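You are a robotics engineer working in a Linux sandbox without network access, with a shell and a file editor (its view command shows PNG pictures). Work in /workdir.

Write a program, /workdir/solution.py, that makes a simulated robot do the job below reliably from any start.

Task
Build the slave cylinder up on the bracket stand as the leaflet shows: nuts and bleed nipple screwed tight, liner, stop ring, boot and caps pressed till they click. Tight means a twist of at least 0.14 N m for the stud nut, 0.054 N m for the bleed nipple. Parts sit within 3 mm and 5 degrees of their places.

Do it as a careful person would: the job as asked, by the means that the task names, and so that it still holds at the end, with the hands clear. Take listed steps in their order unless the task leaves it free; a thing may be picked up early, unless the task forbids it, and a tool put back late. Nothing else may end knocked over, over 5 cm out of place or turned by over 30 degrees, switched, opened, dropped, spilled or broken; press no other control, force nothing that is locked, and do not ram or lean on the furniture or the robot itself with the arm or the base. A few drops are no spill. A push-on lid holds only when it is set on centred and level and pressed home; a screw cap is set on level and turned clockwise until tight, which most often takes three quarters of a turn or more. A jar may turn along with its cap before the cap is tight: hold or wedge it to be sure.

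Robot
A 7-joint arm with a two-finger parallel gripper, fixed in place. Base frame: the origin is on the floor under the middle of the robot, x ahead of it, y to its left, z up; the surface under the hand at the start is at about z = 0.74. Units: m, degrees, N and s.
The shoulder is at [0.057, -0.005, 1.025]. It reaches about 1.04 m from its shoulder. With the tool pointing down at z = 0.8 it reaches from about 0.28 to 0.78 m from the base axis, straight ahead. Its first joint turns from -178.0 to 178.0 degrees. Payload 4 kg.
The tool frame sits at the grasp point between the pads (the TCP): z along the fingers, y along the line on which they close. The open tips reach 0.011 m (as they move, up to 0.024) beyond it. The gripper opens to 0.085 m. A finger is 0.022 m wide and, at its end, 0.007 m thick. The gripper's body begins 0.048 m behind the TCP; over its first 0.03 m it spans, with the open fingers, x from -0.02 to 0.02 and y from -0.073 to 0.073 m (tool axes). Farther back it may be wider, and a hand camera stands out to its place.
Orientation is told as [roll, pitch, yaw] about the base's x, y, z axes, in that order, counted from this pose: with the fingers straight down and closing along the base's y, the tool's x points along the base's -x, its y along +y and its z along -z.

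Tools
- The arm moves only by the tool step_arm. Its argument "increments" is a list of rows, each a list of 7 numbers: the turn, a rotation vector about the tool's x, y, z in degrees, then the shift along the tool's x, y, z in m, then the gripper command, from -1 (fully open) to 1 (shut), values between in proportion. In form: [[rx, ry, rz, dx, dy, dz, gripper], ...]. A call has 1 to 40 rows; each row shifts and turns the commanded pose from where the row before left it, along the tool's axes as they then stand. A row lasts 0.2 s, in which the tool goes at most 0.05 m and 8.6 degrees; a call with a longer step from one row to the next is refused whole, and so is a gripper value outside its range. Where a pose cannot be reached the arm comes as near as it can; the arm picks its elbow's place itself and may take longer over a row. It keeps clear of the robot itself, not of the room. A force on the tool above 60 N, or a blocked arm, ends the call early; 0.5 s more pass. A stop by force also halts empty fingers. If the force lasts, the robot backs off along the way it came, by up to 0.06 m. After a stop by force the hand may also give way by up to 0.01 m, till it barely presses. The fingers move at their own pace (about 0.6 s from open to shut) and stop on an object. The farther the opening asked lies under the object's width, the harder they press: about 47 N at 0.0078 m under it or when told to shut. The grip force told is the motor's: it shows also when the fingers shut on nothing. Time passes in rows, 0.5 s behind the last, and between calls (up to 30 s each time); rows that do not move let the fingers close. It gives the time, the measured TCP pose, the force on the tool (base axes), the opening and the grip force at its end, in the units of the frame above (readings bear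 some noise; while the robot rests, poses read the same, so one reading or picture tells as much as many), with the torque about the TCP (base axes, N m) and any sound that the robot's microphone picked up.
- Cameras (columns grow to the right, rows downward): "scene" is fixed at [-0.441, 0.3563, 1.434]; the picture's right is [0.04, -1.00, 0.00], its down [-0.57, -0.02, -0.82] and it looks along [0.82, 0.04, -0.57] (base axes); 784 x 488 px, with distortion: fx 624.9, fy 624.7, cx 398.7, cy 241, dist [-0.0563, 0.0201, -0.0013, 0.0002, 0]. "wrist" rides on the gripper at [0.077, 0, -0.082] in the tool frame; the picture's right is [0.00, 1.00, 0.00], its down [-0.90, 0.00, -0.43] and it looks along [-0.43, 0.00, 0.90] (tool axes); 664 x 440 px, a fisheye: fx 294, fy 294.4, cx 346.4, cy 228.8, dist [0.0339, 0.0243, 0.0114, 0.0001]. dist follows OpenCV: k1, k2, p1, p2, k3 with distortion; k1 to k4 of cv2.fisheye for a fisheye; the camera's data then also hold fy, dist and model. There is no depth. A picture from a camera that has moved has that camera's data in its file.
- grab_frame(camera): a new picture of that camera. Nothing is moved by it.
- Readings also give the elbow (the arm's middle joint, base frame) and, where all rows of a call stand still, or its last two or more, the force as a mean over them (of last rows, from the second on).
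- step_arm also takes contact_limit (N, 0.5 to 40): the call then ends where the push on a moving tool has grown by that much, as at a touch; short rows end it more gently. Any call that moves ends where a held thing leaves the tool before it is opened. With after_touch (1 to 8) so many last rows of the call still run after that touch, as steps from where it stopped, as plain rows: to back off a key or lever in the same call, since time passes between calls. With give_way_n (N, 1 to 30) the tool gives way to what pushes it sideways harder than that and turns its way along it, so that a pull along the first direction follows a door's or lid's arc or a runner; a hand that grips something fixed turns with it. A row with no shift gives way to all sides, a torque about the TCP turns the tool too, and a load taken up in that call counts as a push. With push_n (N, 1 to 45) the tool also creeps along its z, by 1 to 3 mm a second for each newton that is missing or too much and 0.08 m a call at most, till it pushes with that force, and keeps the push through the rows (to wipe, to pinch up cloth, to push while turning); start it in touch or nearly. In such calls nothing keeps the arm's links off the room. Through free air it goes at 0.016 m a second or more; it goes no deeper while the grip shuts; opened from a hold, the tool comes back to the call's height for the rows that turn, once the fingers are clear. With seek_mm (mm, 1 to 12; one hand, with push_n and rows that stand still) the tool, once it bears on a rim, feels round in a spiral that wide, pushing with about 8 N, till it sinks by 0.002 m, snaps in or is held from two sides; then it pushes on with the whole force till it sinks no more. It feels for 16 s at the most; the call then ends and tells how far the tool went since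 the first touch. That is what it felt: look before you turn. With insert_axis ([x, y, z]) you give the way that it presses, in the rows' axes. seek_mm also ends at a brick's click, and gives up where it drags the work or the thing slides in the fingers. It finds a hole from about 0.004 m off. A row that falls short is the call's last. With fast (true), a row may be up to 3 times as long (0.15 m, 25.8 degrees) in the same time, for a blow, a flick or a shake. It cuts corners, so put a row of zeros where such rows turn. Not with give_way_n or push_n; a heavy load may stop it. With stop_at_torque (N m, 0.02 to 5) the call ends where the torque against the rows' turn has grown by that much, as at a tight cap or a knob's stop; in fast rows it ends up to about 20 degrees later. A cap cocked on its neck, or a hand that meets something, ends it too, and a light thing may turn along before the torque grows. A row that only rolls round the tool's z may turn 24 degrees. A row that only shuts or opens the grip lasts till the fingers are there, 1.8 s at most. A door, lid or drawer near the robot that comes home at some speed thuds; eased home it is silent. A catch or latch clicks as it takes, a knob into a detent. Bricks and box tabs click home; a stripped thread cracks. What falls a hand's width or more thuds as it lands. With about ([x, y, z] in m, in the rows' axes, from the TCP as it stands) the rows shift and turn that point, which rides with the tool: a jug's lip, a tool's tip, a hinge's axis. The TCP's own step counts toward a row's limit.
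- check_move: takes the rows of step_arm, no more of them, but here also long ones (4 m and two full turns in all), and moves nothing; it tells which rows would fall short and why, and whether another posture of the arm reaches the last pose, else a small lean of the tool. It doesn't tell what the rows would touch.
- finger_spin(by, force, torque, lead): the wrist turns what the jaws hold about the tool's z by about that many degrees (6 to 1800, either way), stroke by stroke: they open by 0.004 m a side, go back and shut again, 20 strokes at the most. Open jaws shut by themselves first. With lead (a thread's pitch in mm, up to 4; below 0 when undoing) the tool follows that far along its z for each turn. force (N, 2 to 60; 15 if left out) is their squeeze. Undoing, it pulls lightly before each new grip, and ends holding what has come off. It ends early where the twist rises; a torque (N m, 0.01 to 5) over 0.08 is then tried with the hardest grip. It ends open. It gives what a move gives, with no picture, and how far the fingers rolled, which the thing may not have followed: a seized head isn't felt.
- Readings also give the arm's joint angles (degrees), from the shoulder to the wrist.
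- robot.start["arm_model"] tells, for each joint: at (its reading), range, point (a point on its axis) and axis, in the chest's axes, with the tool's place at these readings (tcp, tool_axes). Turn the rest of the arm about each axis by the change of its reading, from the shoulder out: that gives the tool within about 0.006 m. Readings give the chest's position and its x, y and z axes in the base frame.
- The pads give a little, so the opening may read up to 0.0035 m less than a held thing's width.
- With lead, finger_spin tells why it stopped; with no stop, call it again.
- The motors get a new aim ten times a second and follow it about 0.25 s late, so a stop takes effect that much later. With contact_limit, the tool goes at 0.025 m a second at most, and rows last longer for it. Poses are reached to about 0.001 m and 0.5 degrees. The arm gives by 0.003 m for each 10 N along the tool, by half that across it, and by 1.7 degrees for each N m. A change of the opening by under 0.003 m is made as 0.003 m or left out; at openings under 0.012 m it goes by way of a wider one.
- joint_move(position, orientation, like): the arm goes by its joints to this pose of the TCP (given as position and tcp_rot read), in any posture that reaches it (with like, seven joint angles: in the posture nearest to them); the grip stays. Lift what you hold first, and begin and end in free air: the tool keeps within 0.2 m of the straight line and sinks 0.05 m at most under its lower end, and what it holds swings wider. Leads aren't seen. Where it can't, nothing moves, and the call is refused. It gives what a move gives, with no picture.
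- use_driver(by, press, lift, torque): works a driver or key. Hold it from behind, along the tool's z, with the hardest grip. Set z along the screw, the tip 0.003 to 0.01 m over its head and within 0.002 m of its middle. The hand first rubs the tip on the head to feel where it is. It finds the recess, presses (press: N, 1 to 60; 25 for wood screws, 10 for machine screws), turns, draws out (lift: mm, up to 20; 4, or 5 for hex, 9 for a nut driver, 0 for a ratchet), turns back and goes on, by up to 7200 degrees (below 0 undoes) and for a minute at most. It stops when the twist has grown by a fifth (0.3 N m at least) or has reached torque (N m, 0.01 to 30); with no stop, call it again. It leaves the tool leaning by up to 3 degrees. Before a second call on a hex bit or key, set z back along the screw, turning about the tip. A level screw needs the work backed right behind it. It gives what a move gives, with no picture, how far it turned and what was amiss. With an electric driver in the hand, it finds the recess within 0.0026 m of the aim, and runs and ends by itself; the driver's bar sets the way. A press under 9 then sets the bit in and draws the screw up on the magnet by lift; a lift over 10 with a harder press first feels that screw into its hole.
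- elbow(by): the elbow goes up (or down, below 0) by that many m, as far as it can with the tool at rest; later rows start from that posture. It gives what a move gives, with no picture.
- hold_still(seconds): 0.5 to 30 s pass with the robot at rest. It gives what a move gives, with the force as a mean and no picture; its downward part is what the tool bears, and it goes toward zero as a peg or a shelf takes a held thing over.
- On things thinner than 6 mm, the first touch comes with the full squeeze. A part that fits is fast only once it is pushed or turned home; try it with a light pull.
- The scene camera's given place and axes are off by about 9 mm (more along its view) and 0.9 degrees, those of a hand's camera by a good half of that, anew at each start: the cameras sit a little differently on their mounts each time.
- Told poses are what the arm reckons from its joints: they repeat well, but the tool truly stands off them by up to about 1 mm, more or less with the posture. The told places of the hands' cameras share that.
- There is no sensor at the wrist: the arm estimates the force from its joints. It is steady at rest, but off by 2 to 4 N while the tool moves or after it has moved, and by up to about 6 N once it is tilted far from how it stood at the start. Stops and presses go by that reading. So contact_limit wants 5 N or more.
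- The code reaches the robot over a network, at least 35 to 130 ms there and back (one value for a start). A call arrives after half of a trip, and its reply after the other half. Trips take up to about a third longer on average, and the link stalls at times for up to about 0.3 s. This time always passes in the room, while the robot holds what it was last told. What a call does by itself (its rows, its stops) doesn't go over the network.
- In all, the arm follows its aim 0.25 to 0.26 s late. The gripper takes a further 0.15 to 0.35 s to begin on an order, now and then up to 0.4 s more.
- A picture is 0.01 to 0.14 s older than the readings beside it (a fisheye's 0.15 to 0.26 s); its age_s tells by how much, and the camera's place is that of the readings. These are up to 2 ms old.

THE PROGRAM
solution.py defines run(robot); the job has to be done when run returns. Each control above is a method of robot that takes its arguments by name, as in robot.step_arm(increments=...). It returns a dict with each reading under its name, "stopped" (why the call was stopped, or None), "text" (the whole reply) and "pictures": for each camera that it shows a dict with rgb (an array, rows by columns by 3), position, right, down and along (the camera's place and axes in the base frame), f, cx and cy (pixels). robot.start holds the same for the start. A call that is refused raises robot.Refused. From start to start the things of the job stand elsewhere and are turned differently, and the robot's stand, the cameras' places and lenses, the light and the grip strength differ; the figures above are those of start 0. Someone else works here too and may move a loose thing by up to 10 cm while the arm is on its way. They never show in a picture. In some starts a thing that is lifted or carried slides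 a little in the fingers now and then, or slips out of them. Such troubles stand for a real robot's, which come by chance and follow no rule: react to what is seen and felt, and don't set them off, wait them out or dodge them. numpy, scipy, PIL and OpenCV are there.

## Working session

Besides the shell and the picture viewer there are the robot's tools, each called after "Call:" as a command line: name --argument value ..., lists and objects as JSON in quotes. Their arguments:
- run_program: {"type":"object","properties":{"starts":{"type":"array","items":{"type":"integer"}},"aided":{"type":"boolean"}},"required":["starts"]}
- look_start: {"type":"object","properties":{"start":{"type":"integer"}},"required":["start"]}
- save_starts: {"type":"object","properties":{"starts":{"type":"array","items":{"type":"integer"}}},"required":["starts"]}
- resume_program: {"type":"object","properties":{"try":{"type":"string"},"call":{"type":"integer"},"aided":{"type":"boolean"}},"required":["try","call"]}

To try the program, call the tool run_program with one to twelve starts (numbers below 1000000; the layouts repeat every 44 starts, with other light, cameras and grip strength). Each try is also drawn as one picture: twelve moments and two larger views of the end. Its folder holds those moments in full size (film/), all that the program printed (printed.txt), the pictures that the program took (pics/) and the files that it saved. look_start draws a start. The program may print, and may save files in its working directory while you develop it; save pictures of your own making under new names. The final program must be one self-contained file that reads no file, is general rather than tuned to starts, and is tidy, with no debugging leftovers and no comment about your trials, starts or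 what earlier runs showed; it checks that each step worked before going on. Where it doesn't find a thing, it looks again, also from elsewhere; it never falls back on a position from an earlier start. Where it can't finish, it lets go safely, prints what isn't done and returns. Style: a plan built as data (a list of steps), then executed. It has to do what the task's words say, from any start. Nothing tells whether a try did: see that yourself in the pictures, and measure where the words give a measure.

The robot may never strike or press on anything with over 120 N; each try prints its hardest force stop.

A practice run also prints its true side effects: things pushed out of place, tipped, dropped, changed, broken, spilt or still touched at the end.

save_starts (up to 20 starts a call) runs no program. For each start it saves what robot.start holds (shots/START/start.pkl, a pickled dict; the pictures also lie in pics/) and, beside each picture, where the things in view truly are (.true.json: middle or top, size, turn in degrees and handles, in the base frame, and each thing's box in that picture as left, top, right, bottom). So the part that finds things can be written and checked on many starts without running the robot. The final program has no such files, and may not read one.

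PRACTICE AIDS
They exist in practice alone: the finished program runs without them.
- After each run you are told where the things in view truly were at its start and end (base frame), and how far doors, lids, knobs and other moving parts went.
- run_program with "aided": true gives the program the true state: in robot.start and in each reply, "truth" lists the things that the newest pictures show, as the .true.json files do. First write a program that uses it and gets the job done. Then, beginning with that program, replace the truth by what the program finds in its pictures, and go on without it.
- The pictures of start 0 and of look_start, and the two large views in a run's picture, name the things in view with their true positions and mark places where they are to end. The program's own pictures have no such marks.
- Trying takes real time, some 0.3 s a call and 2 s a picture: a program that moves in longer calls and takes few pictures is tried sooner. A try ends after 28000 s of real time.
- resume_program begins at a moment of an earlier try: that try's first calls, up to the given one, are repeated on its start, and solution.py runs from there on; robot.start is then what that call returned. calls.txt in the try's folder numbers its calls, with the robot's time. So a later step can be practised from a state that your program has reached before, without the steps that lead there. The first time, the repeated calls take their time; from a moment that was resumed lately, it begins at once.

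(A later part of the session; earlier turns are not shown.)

```bash
cd /workdir && cat src/k_work.py | head -420
```

```text
# ---------------------------------------------------------------- handling the parts

class Handler(Cell):
    """The robot as it takes parts up and sets them down."""

    def lower(self, goal, step=1.):
        """Goes slowly to a pose till something is in the way; tells how far short of it the hand stays."""
        arm = self.arm
        for _ in range(3):
            before = arm.pose.t
            if arm.move(goal, step=step, contact_limit=5):
                return 0
            if 'force' not in arm.stopped and self.held and not self.holding():
                raise Trouble(f'a move was stopped: {arm.stopped}')
            if norm(arm.pose.t - before) < 1:
                break
        return norm(goal.t - arm.pose.t)

    def grasp_for(self, part, grip, goal):
        loose = [other for other in self.parts if other.seen and not other.fitted and other is not part]
        avoided = [p for other in loose for p in other.prisms()] + [self.leaflet]
        return choose_grasp(part, grip, goal, self.prisms(part, *loose), avoided)

    def way_out(self, part):
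        """The shift that brings a part out from under the flange of a loose barrel; none if it is not under it."""
        hull = part.seen.pose(part.kind.shape.hull)
        eaves = [p for other in self.parts if other.kind is BARREL and other is not part and other.seen and not other.fitted
                 for p in other.prisms()]
        if not eaves or np.maximum(*distances(hull, eaves)).min() > 1:
            return Z * 0
        shifts = (heading(way) * far for far in range(4, 60, 4) for way in range(0, 360, 30))
        return next((shift for shift in shifts if distances(hull + shift, eaves)[0].min() > 4), Z * 0)

    def take(self, part, grasp):
        """Hovers over a part, looks once more from there, grips it and lifts it."""
        kind, grip, pose = part.kind, grasp.grip, part.seen.pose
        rise = Z * (lift_needed(pose * grasp.hold, grip.width - 4, part.prisms()) + HOVER)
        self.travel(pose * grasp.hold + rise, grasp.opening)
        view = self.look()
        pose = fit_pose([view], kind.shape.outline, pose, moves(0, 1, 5))
        score, count = rate(kind.shape, [view], pose)
        if score[0] < (kind.plain - .1) * count or norm(pose.t - part.seen.pose.t) > 3:
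            raise Trouble(f'the {kind.name} is no longer where it was')
        tool, aside = pose * grasp.hold, self.way_out(part)
        self.go(tool + rise)
        if self.lower(tool, 2) > 1.5:
            part.barred.append(tool.z)
            raise Trouble(f'something is in the way of the {kind.name}')
        self.go(max(0, grip.width - grip.squeeze), still=1)
        self.held, self.grip, self.hold, self.load = part, grip, grasp.hold, grasp.hold.local(kind.shape.hull[::3])
        if not self.holding():
            raise Trouble(f'the {kind.name} is not gripped')
        part.seen, part.laid, part.barred, self.origin, self.arm.clicked = None, None, [], pose, False
        self.go(tool + Z * 10, tool + (Z * 10 + aside), tool + (rise + aside), step=15)

    def hover(self, pose):
        """Carries the held part to above this pose, clear of everything, and returns how far above."""
        rise = lift_needed(pose * self.hold, self.arm.gap, self.prisms(), self.load) + 20
        self.travel(pose * self.hold + Z * rise)
        if not self.holding():
            raise Trouble(f'the {self.held.kind.name} slipped out')
        return rise

    def shows_in_hand(self, view, shifts):
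        """How well a view shows the held part after each of these shifts from its place between the pads."""
        kind, pose = self.held.kind, view.tool * self.hold.inverse()
        spins = NIPPLE.spins if kind is NIPPLE else (0,)
        rated = [rate(kind.shape, [view], pose * spun(spin) + view.tool.y * y, shifts) for spin in spins for y in (-.4, 0, .4)]
        return np.max([scores / max(count, 25) for scores, count in rated], 0)

    def follow_roll(self, view):
        """Corrects the hold on a hexagon that has rolled from its corners onto its flats."""
        shifts = np.arange(-4.5, 4.6, .3)[:, None] * unit(np.cross(Z, view.tool.y))
        pose = view.tool * self.hold.inverse() + shifts[self.shows_in_hand(view, shifts).argmax()]
        self.hold = pose.inverse() * view.tool

    def has_slid(self, view):
        """Whether a view shows the held part plainly off its place between the pads."""
        slides, sight = np.arange(-12, 12.1, .4), (view.tool * self.hold.inverse()).t - view.pose.t
        quality = self.shows_in_hand(view, slides[:, None] * unit(np.cross(sight, view.tool.y)))
        return quality.max() > max(.1, quality[abs(slides) < 1.7].max() + .2)

    def let_go(self):
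        """Opens the jaws and draws them up and off the part."""
        arm, part = self.arm, self.held
        part.seen = Sighting(arm.aim * self.hold.inverse(), 'standing')
        self.held = self.load = None
        self.go(min(WIDE, self.grip.width + 6))
        self.go(arm.aim + Z * (lift_needed(arm.aim, self.grip.width - 4, part.prisms()) + 8), step=15)

    def spare_spots(self, part):
        """Three free spots of the board, well apart and in easy reach."""
        things = [p for p in self.prisms(part) if p[2] > self.board.t[2] + 1]
        places, spots = self.board(grid((-90, 361, -170, 21), 30)).reshape(-1, 3), []
        merit = np.minimum(distances(places, things)[0].min(0), 80) - abs(norm(places[:, :2]) - 500) / 10
        for _ in range(3):
            spots.append(places[merit.argmax()])
            merit[norm(places - spots[-1]) < 100] -= 40
        return spots

    def spare_places(self, part, attitude):
        """A goal on free spots where the part stands upright, or lies on its side, best so that it can be stood up next."""
        kind, prisms = part.kind, self.prisms(part)
        tipped = np.eye(3) if attitude == 'standing' else turn(Y * 90)
        height = -(kind.shape.hull @ tipped[2]).min()
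        poses = [Pose(spot + Z * height, turn(Z * a) @ tipped) for spot in self.spare_spots(part) for a in range(0, 360, 24)]
        if attitude == 'standing':
            return Goal(poses, (.2, 6 if kind.shape.height < kind.grip.width - 2 else 3))
        tools = [pose * spun(180) * holds(kind, kind.grip, 55)[0][1] + Z * 12 for pose in poses]
        costs = [0 if strain(tool, 20) is not None and lift_needed(tool, WIDE / 2, prisms) < 1 else 6 for tool in tools]
        return Goal(poses + [pose * spun(180) for pose in poses], (.2, 5), costs=costs * 2)

    def set_down(self, pose):
        """Sets the held part down on the board."""
        part, tool = self.held, pose * self.hold
        self.hover(pose)
        self.lower(tool)
        self.let_go()
        part.seen.attitude, part.laid = 'standing' if abs(pose.z[2]) > .9 else 'lying', pose

    def nudge(self, part):
        """Pushes a part toward free room with the shut jaws."""
        arm, shove = self.arm, choose_shove(part, self.prisms(part))
        if not shove:
            raise Trouble(f'the {part.kind.name} cannot be gripped where it is')
        tool, shift = shove
        self.travel(tool + Z * 40, 0)
        if self.lower(tool, 2) < 3:
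            arm.move(arm.aim + (shift + unit(shift) * 7), step=2, contact_limit=8)
            part.seen.pose += unit(shift) * max(0, (arm.pose.t - tool.t) @ unit(shift) - 7)
            self.go(arm.aim + unit(shift) * -4)
        self.go(arm.aim + Z * 40)
        part.barred = []

    def lay_anew(self, part):
        """Takes a part and sets it down again, upright if that can be done and else on its side; failing both, nudges it."""
        kind = part.kind
        tries = [(replace(kind.grip, spins=ALL_ROUND) if kind.rolls else kind.grip, 'standing')]
        if kind.rolls:
            tries += [(grip, 'lying') for grip in [tries[0][0]] + kind.skew_grips * bool(abs(part.seen.pose.z[2]) < .8)]
        for grip, attitude in tries:
            grasp = self.grasp_for(part, grip, self.spare_places(part, attitude))
            if grasp:
                self.take(part, grasp)
                return self.set_down(grasp.release)
        self.nudge(part)

    def free_hand(self):
        """After a mishap: sets down what the hand still holds, and lifts the hand clear."""
        arm, part = self.arm, self.held
        arm.aim = arm.pose
        if part and self.holding():
            rise = lift_needed(arm.aim, arm.gap, self.prisms(part), self.load) + 10
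            if not arm.move(arm.aim + Z * rise, step=4, contact_limit=12):
                return self.let_go()
            for attitude in ('standing', 'lying'):
                goal = self.spare_places(part, attitude)
                found = letting_go(self.grip, self.hold, reachable(goal, self.hold), goal.drop, self.prisms(part))
                if found:
                    return self.set_down(found[1])
            return self.set_down(self.origin)
        if part:
            part.seen = part.seen or Sighting(Pose((*arm.pose.t[:2], BOARD_LEVEL + part.kind.shape.height / 2)), 'standing')
        self.held = self.load = None
        self.go(min(WIDE, arm.gap + 6))
        self.go(arm.aim + Z * (lift_needed(arm.aim, arm.gap, self.prisms(), margin=10) + 5), step=15)


# ---------------------------------------------------------------- fitting the parts

class Fitter(Handler):
    """The robot as it sets the parts in, fastens them and checks them."""

    def fitted(self, kind):
        return next((part for part in self.parts if part.kind is kind and part.fitted), None)

    def seat(self, part):
        """The pose in which a part is to end: on the stand, moved as far as the guiding part is off its own seat."""
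        guide = self.fitted(part.step.guide)
        frame = Pose(guide.seen.pose.t, self.fitted(BARREL).seen.pose.R) * guide.step.seat.inverse() if guide else self.stand
        return frame * part.step.seat

    def take_bearings(self, part, view):
        """Refits the stand and the part's guide to a view. False if the stand had to be looked for anew."""
        if not self.gauge(view):
            self.find_stand()
            return False
        guide = self.fitted(part.step.guide)
        if guide:
            freedom = moves(0, 1, 5) if guide.kind.keyed else moves(0, 1)
            guide.seen.pose = fit_pose([view], guide.kind.shape.outline, guide.seen.pose, freedom, (3, 2, 2))
        return True

    def work_in(self, goal, slack):
        """Lowers the held part; where it bears on a rim, feels round for the opening. Tells how far short it stays."""
        arm = self.arm
        short = self.lower(goal)
        for _ in range(3):
            if short <= slack:
                break
            arm.move(still=5, push_n=5, seek_mm=3, insert_axis=(-Z @ arm.aim.R).tolist())
            arm.aim = arm.pose
            short = arm.pose.t[2] - goal.t[2]
        return short

    def set_in(self, part, release):
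        """Carries the held part over its seat, lowers it till it is guided, and lets go."""
        step, release = part.step, self.seat(part).inverse() * release
        for _ in range(3):
            rise = self.hover(self.seat(part) * release)
            view = self.look()
            if part.kind is NIPPLE and self.arm.gap < part.kind.grip.width:
                self.follow_roll(view)
            if self.has_slid(view):
                raise Trouble(f'the {part.kind.name} has slid in the fingers')
            if self.take_bearings(part, view):
                break
        else:
            raise Trouble('the stand is not to be made out')
        tool, slack = self.seat(part) * release * self.hold, step.drop[1] + .7 - release.t[2]
        self.go(tool + Z * (rise - 8), still=3)
        if step.thrust:
            self.bear_down(tool + -Z * 25, step.thrust)
            short = self.arm.pose.t[2] - tool.t[2]
            self.go(tool + Z * max(0, short))
        else:
            short = self.work_in(tool, slack)
        if (short > slack and not self.arm.clicked) or not self.holding():
            raise Trouble(f'the {part.kind.name} does not go in')
        self.let_go()

    def bring(self, part):
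        """Takes a part from where it rests to its seat, by way of the board if it has to be turned over."""
        step = part.step
        for _ in range(6):
            self.locate(part)
            grasp = self.grasp_for(part, part.kind.grip, Goal([self.seat(part) * spun(a) for a in step.spins], step.drop, step.slant))
            if grasp:
                self.take(part, grasp)
                return self.set_in(part, grasp.release)
            self.lay_anew(part)
        raise Trouble(f'the {part.kind.name} cannot be brought upright')

    def upright(self, place, gaps, spins, *without):
        """The easiest pose with the fingers straight down and their tips at a place, or as near above it as there is
        room for at these openings, closing at one of these turns on the stand."""
        prisms, options = self.prisms(*without), []
        for spin in spins:
            tool = Pose(place + Z * tip_reach(gaps[0]), self.stand.R @ turn(Z * spin) @ FINGERS_DOWN)
            lift = max(lift_needed(tool, gap, prisms, margin=.5) for gap in gaps)
            cost = strain(tool + Z * lift, 30)
            if cost is not None:
                options.append((cost + lift + angle(tool.x, self.arm.aim.x) / 180, tool + Z * lift))
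        if not options:
            raise Trouble('the hand cannot reach there')
        return min(options, key=lambda option: option[0])[1]

    def bear_down(self, tool, most):
        """Comes down toward a pose and pushes harder till something clicks or the push is the most allowed."""
        arm, resting = self.arm, self.arm.force
        self.lower(tool)
        for _ in range(35):
            push, off = arm.force - resting, arm.pose.t - tool.t
            if arm.clicked or push[2] > most or off[2] < 1:
                break
            aside = .15 * (push - np.clip(push, -2, 2)) - .5 * (off - np.clip(off, -.5, .5))
            arm.move(arm.aim + vec(*aside[:2], -2), still=1)

    def push(self, tool, height, gap, most):
        """Bears down on a pose from this height with the empty jaws, and tells how far short of it that ends."""
        self.travel(tool + Z * height, gap)
        self.bear_down(tool, most)
        short = self.arm.pose.t[2] - tool.t[2]
        self.go(tool + Z * height)
        return short

    def press(self, part, gap):
        """Presses a part home with the finger tips this far apart, till it clicks."""
        top = self.seat(part).t + Z * part.kind.shape.height / 2
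        if not self.arm.clicked:
            self.push(self.upright(top, [gap], range(0, 360, 15), part) + -Z * 20, 40, gap, 50)
        if not self.arm.clicked:
            raise Trouble(f'the {part.kind.name} does not click')

    def level(self, part, gap):
        """Pushes lightly on a wide part from changing sides, first across the way it was held, till it lies level."""
        top, across = self.seat(part).t + Z * part.kind.shape.height / 2, bearing(self.arm.aim.y @ self.stand.R)
        for spin in across + vec(0, 90, 45, 135, 0, 90):
            tool = self.upright(top, [gap], (spin, spin + 180), part)
            self.travel(tool + Z * 35, gap)
            if self.lower(tool + -Z * 4) < 7.5:
                return self.go(tool + Z * 35)
            self.bear_down(tool, 15)
            self.go(tool + Z * 35)
        raise Trouble(f'the {part.kind.name} lies askew')

    def sink(self, part):
        """Makes sure with the finger tips that a part has gone down the bore, and helps it if it sticks in the mouth."""
        barrel = self.fitted(BARREL)
        mouth = barrel.seen.pose.t + Z * (BARREL.shape.height / 2 - 4)
        tool = self.upright(mouth, [0], range(0, 360, 15), *self.parts)
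        if self.push(tool, part.kind.shape.height + 12, 0, 12) > 2:
            raise Trouble(f'the {part.kind.name} sticks in the bore')

    def screw(self, part, stroke, tips, travel, pitch, torque):
        """Runs a part down its thread in strokes about its axis, then tightens it."""
        arm, grip = self.arm, part.kind.grip
        shut, wide = grip.width - 4, grip.width + 6
        foot = self.seat(part).t - Z * part.kind.shape.height / 2
        first = bearing(part.step.seat.t - SMALL_BORE) + stroke / 2
        start = self.upright(foot + Z * (tips + travel), [grip.width], (first, first + 180), part)
        self.travel(start + Z * 14, wide)
        if self.lower(start) > 2:
            raise Trouble(f'something is in the way of the {part.kind.name}')
        strokes = travel / pitch * 6
        for done in range(0, math.ceil(strokes) + 20, 5):
            levels = [start + -Z * travel * min(1, (done + k) / strokes) for k in range(5)]
            self.go(*(goal for level in levels for goal in (wide, level, shut, level * spun(stroke))))
            if arm.gap < grip.width - 2.5:
                raise Trouble(f'the {part.kind.name} is not on its thread')
            if done + 5 > strokes - 6:
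                self.go(wide, levels[-1] * spun(stroke / 2 - 15))
                arm.read(arm.robot.finger_spin(by=30, lead=pitch, torque=torque))
                arm.aim, arm.opening = arm.pose, arm.gap
                if 'torque' in arm.stopped:
                    return self.go(wide, arm.aim + Z * 25)
        raise Trouble(f'the {part.kind.name} does not get tight')

    def height_over_seat(self, part, side):
        """Looks at a part's seat from this side, and tells how far above it the part shows best and how well."""
        shape, barrel, found = part.kind.shape, self.fitted(BARREL), []
        for _ in range(2):
            top = self.seat(part).t + Z * shape.height / 2
            self.travel(self.viewpoint(top, side, 45, past=[part, barrel][:1 + bool(part.step.guide)]), WIDE)
            view = self.look()
            if self.take_bearings(part, view):
                break
        eye = view.pose.t
        known = self.stand(self.mounted_edges(self.stand.local(eye))[0])
        for height, spin in itertools.product(range(-2, 16), (0,) if part.kind.keyed else part.kind.spins):
            pose = self.seat(part) * spun(spin) + Z * height
            points, tangents = shape.outline(pose.local(eye))
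            points, tangents = pose(points), tangents @ pose.R.T
            telling = (norm(points[:, None] - known).min(1) > 2.5) & (self.stand.local(points)[:, 2] > BRACKET_TOP - 3)
            if barrel:
                telling &= ~BARREL.shape.hides(barrel.seen.pose.local(points), barrel.seen.pose.local(eye), np.arange(1, 80, 3.))
            scores, count = view.support(points[telling], tangents[telling], grid((-.5, .6, -.5, .6), .5).reshape(-1, 3))
            found.append((scores.max() / max(count, 25) - abs(height) / 100, height))
        return max(found)[::-1]

    def shows_on_seat(self, part, most):
        """Whether a part shows no more than this far above its seat, from any of three sides."""
        for side in (None, Z - self.arm.aim.x, Z + self.arm.aim.y):
            height, quality = self.height_over_seat(part, side)
            if height <= most and quality > .1:
                return True
        return False

    def check(self, part):
        """Makes sure by eye that a part is down on its seat."""
        if not self.shows_on_seat(part, 3):
            raise Trouble(f'the {part.kind.name} is not seen on its seat')

    def straighten(self, part):
        """Shuts the jaws round a part's seat from two sides, which sets the part upright if it leans or hangs there.
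        False if they find nothing."""
        grip = part.kind.grip
        wide, foot = min(WIDE, grip.width + 22), self.seat(part).t - Z * part.kind.shape.height / 2
        found = False
        for first in grip.spins[:1] if part.kind.keyed else (0, 90):
            tool = self.upright(foot + Z * (grip.zone[0] + 1), [grip.width, wide], (first, first + 180), part)
            self.travel(tool + Z * 30, wide)
            if self.lower(tool, 2) < 8:
                self.go(grip.width - min(grip.squeeze, 4.5), still=1)
                found |= self.arm.squeeze > 1.2
            self.go(wide, tool + Z * 30)
        return found

    def is_set_in(self, part):
        """Whether a part is on or over its seat after a mishap."""
        return norm((part.seen.pose.t - self.seat(part).t)[:2]) < 30 and (self.straighten(part) or self.shows_on_seat(part, 15))

    def fit(self, part):
        """Does a part's step. After a mishap it frees the hand, looks again and goes on from what it finds."""
        finishes = []
        for attempt in range(8):
            try:
                if attempt:
                    self.free_hand()
                if not (attempt and part.seen and self.is_set_in(part)):
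                    self.bring(part)
                    finishes = []
                part.seen.pose = self.seat(part) + Z * min(8, part.step.drop[1])
                finishes = finishes or list(part.step.finish)
                while finishes:
                    finishes[0](self, part)
                    del finishes[0]
                part.seen.pose, part.fitted = self.seat(part), True
                return
            except Trouble as trouble:
                print(f'Mishap: {trouble}.')
        raise Trouble(f'the {part.kind.name} could not be fitted')
```

Call:
run_program --starts '[0,2,7,8,13,15,22,38,5,11,14,31]' --aided true

```text
start 0: the program ran to its end; ended at 925 s after 337 calls; force stops 0; side effects: none; picture: runs/045_start0/film.png
truly, at the start (base frame, m): flange gasket middle [0.235, 0.663, 0.761], turned -45.0 degrees; cylinder barrel middle [0.241, 0.5, 0.793], turned -45.0 degrees; thick washer middle [0.156, 0.601, 0.761], turned -45.0 degrees; thick washer middle [0.191, 0.566, 0.761], turned -45.0 degrees; return spring middle [0.822, 0.2, 0.751], turned 111.0 degrees; cup seal middle [0.689, 0.304, 0.752], turned 180.0 degrees; cylinder piston middle [0.573, 0.179, 0.765], turned 171.0 degrees; clutch rod middle [0.707, 0.205, 0.789], turned -45.0 degrees; steel liner middle [0.315, 0.576, 0.76], turned -45.0 degrees; stud nut middle [0.117, 0.562, 0.763], turned -45.0 degrees; stud nut middle [0.152, 0.527, 0.763], turned -45.0 degrees; brass stop ring middle [0.761, 0.161, 0.756], turned -23.0 degrees; bleed nipple middle [0.496, 0.148, 0.758], turned 66.0 degrees; red dust cap middle [0.626, 0.003, 0.746], turned -139.0 degrees; rubber boot middle [0.54, 0.059, 0.77], turned 70.0 degrees; blue rod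 tip middle [0.717, 0.253, 0.76], turned -113.0 degrees
truly, at the end (base frame, m): flange gasket middle [0.485, 0.36, 0.821], turned -45.0 degrees; cylinder barrel middle [0.487, 0.363, 0.81], turned -45.0 degrees; thick washer middle [0.512, 0.332, 0.83], turned -110.0 degrees; thick washer middle [0.456, 0.388, 0.83], turned -173.0 degrees; return spring middle [0.822, 0.2, 0.751], turned 111.0 degrees; cup seal middle [0.689, 0.305, 0.751], turned -179.0 degrees; cylinder piston middle [0.574, 0.179, 0.765], turned 171.0 degrees; clutch rod middle [0.707, 0.205, 0.789], turned -45.0 degrees; steel liner middle [0.405, 0.44, 0.812], turned -116.0 degrees; stud nut middle [0.513, 0.332, 0.834], turned -117.0 degrees; stud nut middle [0.456, 0.388, 0.835], turned -14.0 degrees; brass stop ring middle [0.761, 0.161, 0.756], turned -23.0 degrees; bleed nipple middle [0.496, 0.148, 0.758], turned 66.0 degrees; red dust cap middle [0.626, 0.003, 0.746], turned -139.0 degrees; rubber boot middle [0.54, 0.059, 0.77], turned 70.0 degrees; blue rod tip middle [0.717, 0.253, 0.76], turned -113.0 degrees
Mishap: the nut is not on its thread.
Mishap: the nut is not on its thread.
Mishap: the nut is not on its thread.
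Mishap: the nut is not on its thread.
Mishap: the nut is not on its thread.
Mishap: the nut is not on its thread.
Mishap: the nut is not on its thread.
Mishap: the nut is not on its thread.
Stopped: the nut could not be fitted.
Not fitted: nut, spring, cup seal, piston, stop ring, bleed nipple, red cap, rod, boot, blue tip

start 2: the program ran to its end; ended at 3413 s after 1374 calls; force stops 0; side effects: none; picture: runs/045_start2/film.png
truly, at the start (base frame, m): flange gasket middle [0.199, 0.769, 0.761], turned -45.0 degrees; cylinder barrel middle [0.205, 0.606, 0.793], turned -45.0 degrees; thick washer middle [0.12, 0.707, 0.761], turned -45.0 degrees; thick washer middle [0.156, 0.672, 0.761], turned -45.0 degrees; return spring middle [0.53, 0.389, 0.769], turned 60.0 degrees; cup seal middle [0.588, 0.333, 0.757], turned -65.0 degrees; cylinder piston middle [0.634, 0.181, 0.765], turned 103.0 degrees; clutch rod middle [0.672, 0.311, 0.789], turned -45.0 degrees; steel liner middle [0.279, 0.682, 0.76], turned -45.0 degrees; stud nut middle [0.081, 0.668, 0.763], turned -45.0 degrees; stud nut middle [0.117, 0.633, 0.763], turned -45.0 degrees; brass stop ring middle [0.704, 0.287, 0.756], turned -14.0 degrees; bleed nipple middle [0.525, 0.293, 0.758], turned -156.0 degrees; red dust cap middle [0.515, 0.165, 0.758], turned -25.0 degrees; rubber boot middle [0.657, 0.363, 0.77], turned 149.0 degrees; blue rod tip middle [0.727, 0.223, 0.748], turned 46.0 degrees
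truly, at the end (base frame, m): flange gasket middle [0.448, 0.467, 0.821], turned -45.0 degrees; cylinder barrel middle [0.451, 0.47, 0.81], turned -45.0 degrees; thick washer middle [0.477, 0.439, 0.83], turned 40.0 degrees; thick washer middle [0.42, 0.496, 0.83], turned -113.0 degrees; clutch rod middle [0.448, 0.468, 0.868], turned 97.0 degrees; steel liner middle [0.369, 0.547, 0.812], turned 54.0 degrees; stud nut middle [0.477, 0.438, 0.834], turned 68.0 degrees; stud nut middle [0.421, 0.495, 0.834], turned 67.0 degrees; bleed nipple middle [0.424, 0.445, 0.845], turned 118.0 degrees; red dust cap middle [0.424, 0.445, 0.856], turned -9.0 degrees; rubber boot middle [0.447, 0.468, 0.862], turned 167.0 degrees; blue rod tip middle [0.429, 0.534, 0.821], turned 4.0 degrees; bracket stand middle [0.408, 0.508, 0.797], turned -45.0 degrees; slave cylinder job board middle [0.364, 0.464, 0.758], turned -45.0 degrees
Mishap: the washer is no longer where it was.
Mishap: a move was stopped: stopped in row 5: the held thing left the tool; the commanded pose is now the measured one.
Mishap: the blue tip does not click.
Mishap: the blue tip is not to be seen.
Mishap: the blue tip is not to be seen.
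Mishap: the blue tip is not to be seen.
Mishap: the blue tip is not to be seen.
Mishap: the blue tip is not to be seen.
Mishap: the blue tip is not to be seen.
Mishap: the blue tip is not to be seen.
Stopped: the blue tip could not be fitted.
Not fitted: blue tip

start 7: the program ran to its end; ended at 2824 s after 1146 calls; force stops 0; side effects: none; picture: runs/045_start7/film.png
truly, at the start (base frame, m): flange gasket middle [0.27, 0.628, 0.761], turned -45.0 degrees; cylinder barrel middle [0.276, 0.464, 0.793], turned -45.0 degrees; thick washer middle [0.191, 0.566, 0.761], turned -45.0 degrees; thick washer middle [0.226, 0.53, 0.761], turned -45.0 degrees; return spring middle [0.762, 0.124, 0.769], turned -141.0 degrees; cup seal middle [0.68, 0.288, 0.757], turned -106.0 degrees; cylinder piston middle [0.607, 0.22, 0.765], turned 170.0 degrees; clutch rod middle [0.742, 0.17, 0.789], turned -45.0 degrees; steel liner middle [0.35, 0.541, 0.76], turned -45.0 degrees; stud nut middle [0.152, 0.527, 0.763], turned -45.0 degrees; stud nut middle [0.187, 0.491, 0.763], turned -45.0 degrees; brass stop ring middle [0.673, 0.058, 0.756], turned 145.0 degrees; bleed nipple middle [0.524, 0.081, 0.758], turned -48.0 degrees; rubber boot middle [0.633, 0.132, 0.77], turned 57.0 degrees; blue rod tip middle [0.688, -0.036, 0.748], turned -141.0 degrees; bracket stand middle [0.479, 0.366, 0.797], turned -45.0 degrees
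truly, at the end (base frame, m): flange gasket middle [0.521, 0.324, 0.821], turned -45.0 degrees; cylinder barrel middle [0.523, 0.327, 0.81], turned -45.0 degrees; thick washer middle [0.548, 0.296, 0.83], turned -109.0 degrees; thick washer middle [0.492, 0.353, 0.83], turned -83.0 degrees; clutch rod middle [0.743, 0.17, 0.789], turned -45.0 degrees; steel liner middle [0.44, 0.404, 0.812], turned -112.0 degrees; stud nut middle [0.548, 0.296, 0.834], turned -116.0 degrees; stud nut middle [0.492, 0.353, 0.834], turned -114.0 degrees; brass stop ring middle [0.519, 0.326, 0.851], turned 163.0 degrees; bleed nipple middle [0.496, 0.303, 0.845], turned 157.0 degrees; red dust cap middle [0.505, 0.289, 0.828], turned 46.0 degrees; rubber boot middle [0.633, 0.132, 0.77], turned 57.0 degrees; blue rod tip middle [0.688, -0.036, 0.748], turned -141.0 degrees; bracket stand middle [0.479, 0.366, 0.797], turned -45.0 degrees; slave cylinder job board middle [0.435, 0.322, 0.758], turned -45.0 degrees
Mishap: the liner lies askew.
Mishap: the bleed nipple is no longer where it was.
Mishap: the red cap does not click.
Mishap: the red cap is not to be seen.
Mishap: the red cap is not to be seen.
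Mishap: the red cap is not to be seen.
Mishap: the red cap is not to be seen.
Mishap: the red cap is not to be seen.
Mishap: the red cap is not to be seen.
Mishap: the red cap is not to be seen.
Stopped: the red cap could not be fitted.
Not fitted: red cap, rod, boot, blue tip

start 8: the program ran to its end; ended at 1353 s after 529 calls; force stops 0; side effects: none; picture: runs/045_start8/film.png
truly, at the start (base frame, m): flange gasket middle [0.164, 0.734, 0.761], turned -45.0 degrees; cylinder barrel middle [0.17, 0.57, 0.793], turned -45.0 degrees; thick washer middle [0.085, 0.672, 0.761], turned -45.0 degrees; thick washer middle [0.12, 0.636, 0.761], turned -45.0 degrees; return spring middle [0.55, 0.293, 0.769], turned -166.0 degrees; cup seal middle [0.641, 0.181, 0.757], turned 13.0 degrees; cylinder piston middle [0.449, 0.136, 0.765], turned -165.0 degrees; clutch rod middle [0.636, 0.276, 0.789], turned -45.0 degrees; steel liner middle [0.258, 0.639, 0.76], turned 126.0 degrees; stud nut middle [0.046, 0.633, 0.763], turned -45.0 degrees; stud nut middle [0.081, 0.598, 0.763], turned -45.0 degrees; brass stop ring middle [0.683, 0.26, 0.756], turned -44.0 degrees; bleed nipple middle [0.591, 0.112, 0.746], turned 156.0 degrees; red dust cap middle [0.553, 0.146, 0.758], turned 22.0 degrees; rubber boot middle [0.519, 0.078, 0.77], turned 159.0 degrees; blue rod tip middle [0.634, 0.333, 0.76], turned -17.0 degrees
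truly, at the end (base frame, m): flange gasket middle [0.413, 0.431, 0.821], turned -45.0 degrees; cylinder barrel middle [0.416, 0.433, 0.81], turned -45.0 degrees; thick washer middle [0.443, 0.403, 0.83], turned 116.0 degrees; thick washer middle [0.386, 0.459, 0.83], turned -150.0 degrees; clutch rod middle [0.412, 0.433, 0.868], turned -27.0 degrees; steel liner middle [0.334, 0.511, 0.812], turned 54.0 degrees; stud nut middle [0.442, 0.402, 0.834], turned 48.0 degrees; stud nut middle [0.385, 0.459, 0.834], turned 63.0 degrees; bleed nipple middle [0.389, 0.409, 0.845], turned 150.0 degrees; red dust cap middle [0.389, 0.409, 0.856], turned 42.0 degrees; rubber boot middle [0.412, 0.432, 0.862], turned -151.0 degrees; blue rod tip middle [0.412, 0.433, 0.903], turned 4.0 degrees; bracket stand middle [0.373, 0.472, 0.797], turned -45.0 degrees; slave cylinder job board middle [0.329, 0.428, 0.758], turned -45.0 degrees; slave cylinder leaflet middle [0.533, 0.647, 0.873], turned -39.0 degrees; box spanner middle [0.056, 0.538, 0.812], turned -43.0 degrees
Mishap: the bleed nipple is not gripped.
The slave cylinder is built.

start 13: the program ran to its end; ended at 1722 s after 640 calls; force stops 0; side effects: none; picture: runs/045_start13/film.png
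truly, at the start (base frame, m): flange gasket middle [0.535, 0.303, 0.761], turned -90.0 degrees; cylinder barrel middle [0.295, 0.356, 0.793], turned -75.0 degrees; thick washer middle [0.435, 0.315, 0.761], turned -90.0 degrees; thick washer middle [0.435, 0.265, 0.761], turned -90.0 degrees; return spring middle [0.559, -0.3, 0.769], turned 151.0 degrees; cup seal middle [0.544, -0.457, 0.745], turned 100.0 degrees; cylinder piston middle [0.333, -0.411, 0.765], turned -14.0 degrees; clutch rod middle [0.545, -0.355, 0.789], turned -90.0 degrees; steel liner middle [0.559, 0.158, 0.76], turned 1.0 degrees; stud nut middle [0.38, 0.315, 0.763], turned -90.0 degrees; stud nut middle [0.38, 0.265, 0.763], turned -90.0 degrees; brass stop ring middle [0.325, -0.357, 0.756], turned -46.0 degrees; bleed nipple middle [0.416, -0.248, 0.758], turned -136.0 degrees; red dust cap middle [0.488, -0.429, 0.758], turned -164.0 degrees; rubber boot middle [0.43, -0.426, 0.77], turned -23.0 degrees; blue rod tip middle [0.409, -0.325, 0.76], turned -77.0 degrees
truly, at the end (base frame, m): flange gasket middle [0.496, -0.088, 0.821], turned -90.0 degrees; cylinder barrel middle [0.5, -0.088, 0.81], turned -90.0 degrees; thick washer middle [0.497, -0.127, 0.83], turned -96.0 degrees; thick washer middle [0.496, -0.048, 0.83], turned -101.0 degrees; clutch rod middle [0.497, -0.086, 0.868], turned -108.0 degrees; steel liner middle [0.497, 0.025, 0.812], turned -24.0 degrees; stud nut middle [0.497, -0.128, 0.834], turned -158.0 degrees; stud nut middle [0.497, -0.048, 0.834], turned -160.0 degrees; bleed nipple middle [0.464, -0.086, 0.845], turned 112.0 degrees; red dust cap middle [0.464, -0.086, 0.856], turned 90.0 degrees; rubber boot middle [0.497, -0.086, 0.862], turned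 -16.0 degrees; blue rod tip middle [0.497, -0.086, 0.903], turned -101.0 degrees; bracket stand middle [0.497, -0.03, 0.797], turned -90.0 degrees; slave cylinder job board middle [0.435, -0.03, 0.758], turned -90.0 degrees; slave cylinder leaflet middle [0.725, -0.12, 0.873], turned -88.0 degrees; box spanner middle [0.32, 0.24, 0.812], turned -89.0 degrees
Mishap: the spring is not gripped.
Mishap: there is no clear way.
Mishap: there is no clear way.
Mishap: there is no clear way.
Mishap: there is no clear way.
Mishap: there is no clear way.
Mishap: there is no clear way.
Mishap: the cup seal has slid in the fingers.
The slave cylinder is built.

start 15: the program ran to its end; ended at 1364 s after 538 calls; force stops 0; side effects: none; picture: runs/045_start15/film.png
truly, at the start (base frame, m): flange gasket middle [0.306, 0.592, 0.761], turned -45.0 degrees; cylinder barrel middle [0.311, 0.429, 0.793], turned -45.0 degrees; thick washer middle [0.226, 0.53, 0.761], turned -45.0 degrees; thick washer middle [0.262, 0.495, 0.761], turned -45.0 degrees; return spring middle [0.808, 0.023, 0.751], turned -137.0 degrees; cup seal middle [0.653, 0.037, 0.757], turned -105.0 degrees; cylinder piston middle [0.676, -0.004, 0.765], turned -146.0 degrees; clutch rod middle [0.778, 0.134, 0.789], turned -45.0 degrees; steel liner middle [0.406, 0.499, 0.76], turned 57.0 degrees; stud nut middle [0.187, 0.491, 0.763], turned -45.0 degrees; stud nut middle [0.223, 0.456, 0.763], turned -45.0 degrees; brass stop ring middle [0.622, -0.033, 0.756], turned -28.0 degrees; bleed nipple middle [0.725, 0.209, 0.758], turned -168.0 degrees; red dust cap middle [0.624, 0.139, 0.758], turned -143.0 degrees; rubber boot middle [0.749, 0.098, 0.77], turned -18.0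 degrees; blue rod tip middle [0.874, 0.076, 0.749], turned 8.0 degrees
truly, at the end (base frame, m): cylinder barrel middle [0.556, 0.29, 0.81], turned -45.0 degrees; thick washer middle [0.582, 0.26, 0.83], turned 91.0 degrees; thick washer middle [0.525, 0.316, 0.83], turned -76.0 degrees; clutch rod middle [0.552, 0.289, 0.868], turned -57.0 degrees; steel liner middle [0.474, 0.368, 0.812], turned -14.0 degrees; stud nut middle [0.583, 0.26, 0.834], turned -115.0 degrees; stud nut middle [0.526, 0.316, 0.834], turned -113.0 degrees; bleed nipple middle [0.529, 0.266, 0.845], turned -153.0 degrees; red dust cap middle [0.529, 0.266, 0.856], turned -122.0 degrees; rubber boot middle [0.552, 0.289, 0.862], turned 3.0 degrees; blue rod tip middle [0.552, 0.289, 0.903], turned 93.0 degrees; bracket stand middle [0.513, 0.329, 0.797], turned -45.0 degrees; slave cylinder job board middle [0.47, 0.286, 0.758], turned -45.0 degrees; slave cylinder leaflet middle [0.755, 0.446, 0.873], turned -50.0 degrees; box spanner middle [0.198, 0.396, 0.812], turned -45.0 degrees
Mishap: something is in the way of the boot.
The slave cylinder is built.

start 22: the program ran to its end; ended at 858 s after 283 calls; force stops 0; side effects: none; picture: runs/045_start22/film.png
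truly, at the start (base frame, m): flange gasket middle [0.199, 0.699, 0.761], turned -45.0 degrees; cylinder barrel middle [0.205, 0.535, 0.793], turned -45.0 degrees; thick washer middle [0.12, 0.636, 0.761], turned -45.0 degrees; thick washer middle [0.156, 0.601, 0.761], turned -45.0 degrees; return spring middle [0.581, 0.257, 0.769], turned 100.0 degrees; cup seal middle [0.705, 0.295, 0.752], turned -43.0 degrees; cylinder piston middle [0.728, 0.216, 0.765], turned -96.0 degrees; clutch rod middle [0.672, 0.24, 0.789], turned -45.0 degrees; steel liner middle [0.292, 0.613, 0.76], turned 131.0 degrees; stud nut middle [0.081, 0.598, 0.763], turned -45.0 degrees; stud nut middle [0.117, 0.562, 0.763], turned -45.0 degrees; brass stop ring middle [0.626, 0.108, 0.756], turned -97.0 degrees; bleed nipple middle [0.61, 0.22, 0.758], turned -157.0 degrees; red dust cap middle [0.47, 0.17, 0.758], turned 147.0 degrees; rubber boot middle [0.519, 0.086, 0.77], turned -165.0 degrees; blue rod tip middle [0.661, 0.2, 0.76], turned 146.0 degrees
truly, at the end (base frame, m): flange gasket middle [0.448, 0.424, 0.828], turned -63.0 degrees; cylinder barrel middle [0.206, 0.401, 0.793], turned -1.0 degrees; thick washer middle [0.12, 0.636, 0.761], turned -45.0 degrees; thick washer middle [0.155, 0.601, 0.761], turned -45.0 degrees; return spring middle [0.58, 0.257, 0.769], turned 100.0 degrees; cup seal middle [0.705, 0.295, 0.752], turned -43.0 degrees; steel liner middle [0.369, 0.475, 0.812], turned 61.0 degrees; stud nut middle [0.081, 0.598, 0.763], turned -45.0 degrees; stud nut middle [0.117, 0.562, 0.763], turned -45.0 degrees; brass stop ring middle [0.626, 0.108, 0.756], turned -97.0 degrees; bleed nipple middle [0.61, 0.22, 0.758], turned -157.0 degrees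; red dust cap middle [0.47, 0.17, 0.758], turned 147.0 degrees; rubber boot middle [0.519, 0.086, 0.77], turned -165.0 degrees; blue rod tip middle [0.661, 0.2, 0.76], turned 146.0 degrees; box spanner middle [0.092, 0.502, 0.812], turned -45.0 degrees; slave cylinder job board middle [0.364, 0.393, 0.758], turned -45.0 degrees
Mishap: a move was stopped: the held thing left the tool; the commanded pose is now the measured one.
Mishap: the barrel does not go in.
Mishap: the barrel does not go in.
Mishap: the barrel does not go in.
Mishap: the barrel does not go in.
Mishap: the barrel does not go in.
Mishap: the barrel does not go in.
Mishap: the barrel does not go in.
Mishap: the barrel does not go in.
Stopped: the barrel could not be fitted.
Not fitted: barrel, washer, washer, nut, nut, spring, cup seal, piston, stop ring, bleed nipple, red cap, rod, boot, blue tip

start 38: the program ran to its end; ended at 2534 s after 725 calls; force stops 0; side effects: none; picture: runs/045_start38/film.png
truly, at the start (base frame, m): flange gasket middle [0.535, 0.253, 0.761], turned -90.0 degrees; cylinder barrel middle [0.423, 0.133, 0.793], turned -90.0 degrees; thick washer middle [0.435, 0.265, 0.761], turned -90.0 degrees; thick washer middle [0.435, 0.215, 0.761], turned -90.0 degrees; return spring middle [0.532, -0.296, 0.769], turned -2.0 degrees; cup seal middle [0.422, -0.404, 0.757], turned 111.0 degrees; cylinder piston middle [0.585, -0.432, 0.765], turned 80.0 degrees; clutch rod middle [0.545, -0.405, 0.789], turned -90.0 degrees; steel liner middle [0.53, 0.135, 0.76], turned -90.0 degrees; stud nut middle [0.38, 0.265, 0.763], turned -90.0 degrees; stud nut middle [0.38, 0.215, 0.763], turned -90.0 degrees; brass stop ring middle [0.525, -0.487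, 0.752], turned 66.0 degrees; bleed nipple middle [0.47, -0.456, 0.758], turned -15.0 degrees; red dust cap middle [0.484, -0.507, 0.746], turned 111.0 degrees; rubber boot middle [0.387, -0.462, 0.77], turned 73.0 degrees; blue rod tip middle [0.314, -0.464, 0.76], turned 156.0 degrees
truly, at the end (base frame, m): flange gasket middle [0.497, -0.139, 0.821], turned -90.0 degrees; cylinder barrel middle [0.501, -0.139, 0.81], turned -90.0 degrees; thick washer middle [0.498, -0.178, 0.83], turned -109.0 degrees; thick washer middle [0.498, -0.099, 0.83], turned -116.0 degrees; clutch rod middle [0.498, -0.137, 0.868], turned -104.0 degrees; steel liner middle [0.498, -0.025, 0.812], turned -114.0 degrees; stud nut middle [0.497, -0.178, 0.834], turned -162.0 degrees; stud nut middle [0.498, -0.098, 0.834], turned 17.0 degrees; bleed nipple middle [0.465, -0.137, 0.845], turned 165.0 degrees; red dust cap middle [0.465, -0.137, 0.856], turned -123.0 degrees; rubber boot middle [0.498, -0.137, 0.862], turned -13.0 degrees; blue rod tip middle [0.498, -0.137, 0.903], turned 123.0 degrees; bracket stand middle [0.498, -0.08, 0.797], turned -90.0 degrees; slave cylinder job board middle [0.435, -0.08, 0.758], turned -90.0 degrees; slave cylinder leaflet middle [0.735, -0.166, 0.873], turned -85.0 degrees; box spanner middle [0.32, 0.19, 0.812], turned -90.0 degrees
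Mishap: a move was stopped: stopped in row 3: the held thing left the tool; the commanded pose is now the measured one.
Mishap: the bleed nipple does not get tight.
Mishap: the bleed nipple does not get tight.
Mishap: the bleed nipple does not get tight.
Mishap: the bleed nipple does not get tight.
Mishap: the bleed nipple does not get tight.
The slave cylinder is built.

start 5: the program ran to its end; ended at 1339 s after 522 calls; force stops 0; side effects: none; picture: runs/045_start5/film.png
truly, at the start (base frame, m): flange gasket middle [0.235, 0.663, 0.761], turned -45.0 degrees; cylinder barrel middle [0.241, 0.5, 0.793], turned -45.0 degrees; thick washer middle [0.156, 0.601, 0.761], turned -45.0 degrees; thick washer middle [0.191, 0.566, 0.761], turned -45.0 degrees; return spring middle [0.769, 0.182, 0.769], turned 76.0 degrees; cup seal middle [0.597, 0.269, 0.757], turned -9.0 degrees; cylinder piston middle [0.668, 0.212, 0.765], turned -119.0 degrees; clutch rod middle [0.707, 0.205, 0.789], turned -45.0 degrees; steel liner middle [0.315, 0.576, 0.76], turned -45.0 degrees; stud nut middle [0.117, 0.562, 0.763], turned -45.0 degrees; stud nut middle [0.152, 0.527, 0.763], turned -45.0 degrees; brass stop ring middle [0.61, 0.023, 0.756], turned 133.0 degrees; bleed nipple middle [0.564, 0.206, 0.758], turned 151.0 degrees; red dust cap middle [0.701, 0.036, 0.746], turned -132.0 degrees; rubber boot middle [0.723, 0.154, 0.77], turned 138.0 degrees; blue rod tip middle [0.756, 0.224, 0.76], turned 123.0 degrees
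truly, at the end (base frame, m): flange gasket middle [0.484, 0.359, 0.821], turned -45.0 degrees; cylinder barrel middle [0.487, 0.362, 0.81], turned -45.0 degrees; thick washer middle [0.512, 0.331, 0.83], turned -116.0 degrees; thick washer middle [0.456, 0.388, 0.83], turned -86.0 degrees; clutch rod middle [0.483, 0.361, 0.868], turned 15.0 degrees; steel liner middle [0.404, 0.439, 0.812], turned -115.0 degrees; stud nut middle [0.512, 0.331, 0.834], turned -120.0 degrees; stud nut middle [0.456, 0.388, 0.834], turned -119.0 degrees; red dust cap middle [0.46, 0.337, 0.856], turned 165.0 degrees; rubber boot middle [0.483, 0.361, 0.862], turned -170.0 degrees; blue rod tip middle [0.483, 0.361, 0.903], turned 135.0 degrees; bracket stand middle [0.443, 0.401, 0.797], turned -45.0 degrees; slave cylinder job board middle [0.399, 0.357, 0.758], turned -45.0 degrees; slave cylinder leaflet middle [0.6, 0.562, 0.873], turned -42.0 degrees; box spanner middle [0.127, 0.467, 0.812], turned -45.0 degrees
Mishap: the bleed nipple is not gripped.
Mishap: the bleed nipple is not gripped.
The slave cylinder is built.

start 11: the program ran to its end; ended at 1411 s after 542 calls; force stops 0; side effects: none; picture: runs/045_start11/film.png
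truly, at the start (base frame, m): flange gasket middle [0.164, 0.734, 0.761], turned -45.0 degrees; cylinder barrel middle [0.17, 0.57, 0.793], turned -45.0 degrees; thick washer middle [0.085, 0.672, 0.761], turned -45.0 degrees; thick washer middle [0.12, 0.636, 0.761], turned -45.0 degrees; return spring middle [0.511, 0.192, 0.769], turned -130.0 degrees; cup seal middle [0.618, 0.355, 0.757], turned 142.0 degrees; cylinder piston middle [0.52, 0.081, 0.765], turned 178.0 degrees; clutch rod middle [0.636, 0.276, 0.789], turned -45.0 degrees; steel liner middle [0.266, 0.645, 0.76], turned 141.0 degrees; stud nut middle [0.046, 0.633, 0.763], turned -45.0 degrees; stud nut middle [0.081, 0.598, 0.763], turned -45.0 degrees; brass stop ring middle [0.444, 0.177, 0.756], turned 76.0 degrees; bleed nipple middle [0.493, 0.242, 0.758], turned -171.0 degrees; red dust cap middle [0.649, 0.236, 0.758], turned 159.0 degrees; rubber boot middle [0.596, 0.111, 0.766], turned -170.0 degrees; blue rod tip middle [0.512, 0.266, 0.76], turned -31.0 degrees
truly, at the end (base frame, m): cylinder barrel middle [0.417, 0.434, 0.81], turned -44.0 degrees; thick washer middle [0.443, 0.403, 0.83], turned -103.0 degrees; thick washer middle [0.386, 0.46, 0.83], turned -113.0 degrees; clutch rod middle [0.413, 0.433, 0.868], turned -24.0 degrees; steel liner middle [0.334, 0.511, 0.812], turned 69.0 degrees; stud nut middle [0.443, 0.403, 0.834], turned 63.0 degrees; stud nut middle [0.386, 0.46, 0.834], turned 63.0 degrees; bleed nipple middle [0.391, 0.409, 0.845], turned -64.0 degrees; red dust cap middle [0.391, 0.409, 0.856], turned 172.0 degrees; rubber boot middle [0.414, 0.432, 0.862], turned -112.0 degrees; blue rod tip middle [0.413, 0.433, 0.903], turned -11.0 degrees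; bracket stand middle [0.373, 0.472, 0.797], turned -45.0 degrees; slave cylinder job board middle [0.329, 0.428, 0.758], turned -45.0 degrees; slave cylinder leaflet middle [0.522, 0.674, 0.873], turned -40.0 degrees; box spanner middle [0.057, 0.538, 0.812], turned -44.0 degrees
Mishap: the bleed nipple is not gripped.
Mishap: there is no clear way.
The slave cylinder is built.

start 14: the program ran to its end; ended at 1500 s after 621 calls; force stops 0; side effects: none; picture: runs/045_start14/film.png
truly, at the start (base frame, m): flange gasket middle [0.535, 0.303, 0.761], turned -90.0 degrees; cylinder barrel middle [0.423, 0.183, 0.793], turned -90.0 degrees; thick washer middle [0.435, 0.315, 0.761], turned -90.0 degrees; thick washer middle [0.435, 0.265, 0.761], turned -90.0 degrees; return spring middle [0.367, -0.323, 0.769], turned 37.0 degrees; cup seal middle [0.623, -0.33, 0.745], turned -153.0 degrees; cylinder piston middle [0.591, -0.389, 0.765], turned -115.0 degrees; clutch rod middle [0.545, -0.355, 0.789], turned -90.0 degrees; steel liner middle [0.53, 0.185, 0.76], turned -90.0 degrees; stud nut middle [0.38, 0.315, 0.763], turned -90.0 degrees; stud nut middle [0.38, 0.265, 0.763], turned -90.0 degrees; brass stop ring middle [0.444, -0.336, 0.756], turned -25.0 degrees; bleed nipple middle [0.397, -0.4, 0.758], turned -48.0 degrees; red dust cap middle [0.539, -0.381, 0.758], turned 159.0 degrees; rubber boot middle [0.335, -0.411, 0.77], turned -113.0 degrees; blue rod tip middle [0.443, -0.439, 0.748], turned 163.0 degrees
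truly, at the end (base frame, m): flange gasket middle [0.497, -0.088, 0.821], turned -90.0 degrees; cylinder barrel middle [0.501, -0.087, 0.81], turned -90.0 degrees; thick washer middle [0.497, -0.127, 0.83], turned -111.0 degrees; thick washer middle [0.498, -0.047, 0.83], turned -34.0 degrees; clutch rod middle [0.497, -0.085, 0.868], turned -111.0 degrees; steel liner middle [0.497, 0.026, 0.812], turned -113.0 degrees; stud nut middle [0.497, -0.127, 0.834], turned -163.0 degrees; stud nut middle [0.497, -0.047, 0.834], turned -163.0 degrees; bleed nipple middle [0.464, -0.085, 0.845], turned 132.0 degrees; red dust cap middle [0.464, -0.085, 0.856], turned -20.0 degrees; rubber boot middle [0.497, -0.085, 0.862], turned -105.0 degrees; blue rod tip middle [0.497, -0.085, 0.903], turned -180.0 degrees; bracket stand middle [0.497, -0.029, 0.797], turned -90.0 degrees; slave cylinder job board middle [0.435, -0.03, 0.758], turned -90.0 degrees; slave cylinder leaflet middle [0.714, 0.078, 0.873], turned -91.0 degrees; box spanner middle [0.32, 0.24, 0.812], turned -90.0 degrees
Mishap: a move was stopped: stopped in row 3: the held thing left the tool; the commanded pose is now the measured one.
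Mishap: a move was stopped: the held thing left the tool; the commanded pose is now the measured one.
Mishap: something is in the way of the cup seal.
Mishap: a move was stopped: stopped in row 2: the held thing left the tool; the commanded pose is now the measured one.
Mishap: something is in the way of the cup seal.
The slave cylinder is built.

start 31: the program ran to its end; ended at 3547 s after 1501 calls; force stops 0; side effects: none; picture: runs/045_start31/film.png
truly, at the start (base frame, m): flange gasket middle [0.306, 0.663, 0.761], turned -45.0 degrees; cylinder barrel middle [0.311, 0.5, 0.793], turned -45.0 degrees; thick washer middle [0.226, 0.601, 0.761], turned -45.0 degrees; thick washer middle [0.262, 0.566, 0.761], turned -45.0 degrees; return spring middle [0.675, 0.342, 0.769], turned 137.0 degrees; cup seal middle [0.679, 0.279, 0.757], turned 95.0 degrees; cylinder piston middle [0.581, 0.035, 0.765], turned -91.0 degrees; clutch rod middle [0.778, 0.205, 0.789], turned -45.0 degrees; steel liner middle [0.385, 0.576, 0.76], turned -45.0 degrees; stud nut middle [0.187, 0.562, 0.763], turned -45.0 degrees; stud nut middle [0.223, 0.527, 0.763], turned -45.0 degrees; brass stop ring middle [0.695, 0.004, 0.752], turned 144.0 degrees; bleed nipple middle [0.681, 0.057, 0.758], turned 134.0 degrees; red dust cap middle [0.66, 0.209, 0.758], turned 20.0 degrees; rubber boot middle [0.688, 0.162, 0.77], turned -13.0 degrees; blue rod tip middle [0.635, 0.003, 0.76], turned 149.0 degrees
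truly, at the end (base frame, m): cylinder barrel middle [0.558, 0.362, 0.81], turned -45.0 degrees; thick washer middle [0.583, 0.332, 0.83], turned -110.0 degrees; thick washer middle [0.528, 0.388, 0.83], turned -111.0 degrees; cylinder piston middle [0.554, 0.361, 0.832], turned -67.0 degrees; clutch rod middle [0.778, 0.205, 0.789], turned -45.0 degrees; steel liner middle [0.475, 0.44, 0.812], turned -118.0 degrees; stud nut middle [0.583, 0.332, 0.834], turned -117.0 degrees; stud nut middle [0.527, 0.388, 0.834], turned 57.0 degrees; brass stop ring middle [0.554, 0.361, 0.851], turned 174.0 degrees; bleed nipple middle [0.517, 0.361, 0.824], turned -55.0 degrees; red dust cap middle [0.66, 0.209, 0.758], turned 20.0 degrees; rubber boot middle [0.688, 0.162, 0.77], turned -13.0 degrees; blue rod tip middle [0.635, 0.003, 0.76], turned 149.0 degrees; bracket stand middle [0.514, 0.401, 0.797], turned -45.0 degrees; slave cylinder job board middle [0.47, 0.357, 0.758], turned -45.0 degrees; slave cylinder leaflet middle [0.762, 0.496, 0.873], turned -49.0 degrees
Mishap: the bleed nipple is not on its thread.
Mishap: the bleed nipple is not to be made out.
Mishap: the bleed nipple is not to be made out.
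Mishap: the bleed nipple is not to be made out.
Mishap: the bleed nipple is not to be made out.
Mishap: the bleed nipple is not to be seen.
Mishap: the bleed nipple is not to be made out.
Mishap: the bleed nipple is not to be made out.
Stopped: the bleed nipple could not be fitted.
Not fitted: bleed nipple, red cap, rod, boot, blue tip
```

```bash
cd /workdir && cat dev/G dev/L dev/f.sh; dev/G 045_start0 "take nut" 60 0 220
```

```text
#!/bin/bash
# G run pattern [n] [skip] [width]: log lines from the first match of pattern
grep -v -E "^ *[0-9]+ +[0-9]+ (fit|take|work_in|bear_down|set_down|lay_anew|free_hand|press|sink) " /workdir/runs/$1/log.txt | sed -E 's/^ *([0-9]+) +[0-9]+ /\1 /; s/ +/ /g; s/cpu [0-9]+ //; s/ow [0-9]+: the force on the tool/STOP/; s/\[ /[/g; s/ \]/]/g; s/take_bearings/tb/; s/height_over_seat/hos/; s/ pic / p/; s/ stand \[[^]]*\] match/ m/' | grep -m1 -A$(( ${3:-20} + ${4:-0} )) -E "$2" | tail -n +$(( ${4:-0} + 1 )) | cut -c1-${5:-150}
#!/bin/bash
# L run [n] : tail of the log
for r in ${1//,/ }; do echo "== $r"; grep -v -E "^ *[0-9]+ +[0-9]+ (fit|take|work_in) " /workdir/runs/$r/log.txt | sed -E 's/ +/ /g; s/cpu [0-9]+ //' | cut -c1-${3:-170} | tail -${2:-12}; done
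f () 
{ 
    awk -v a=$2 -v b=$3 '$1>=a && $1<=b' runs/$1/log.txt | sed -E 's/ +/ /g; s/cpu [0-9]+ //; s/ow [0-9]+: the force on the tool/STOP/' | cut -c1-150;
    echo
}
```

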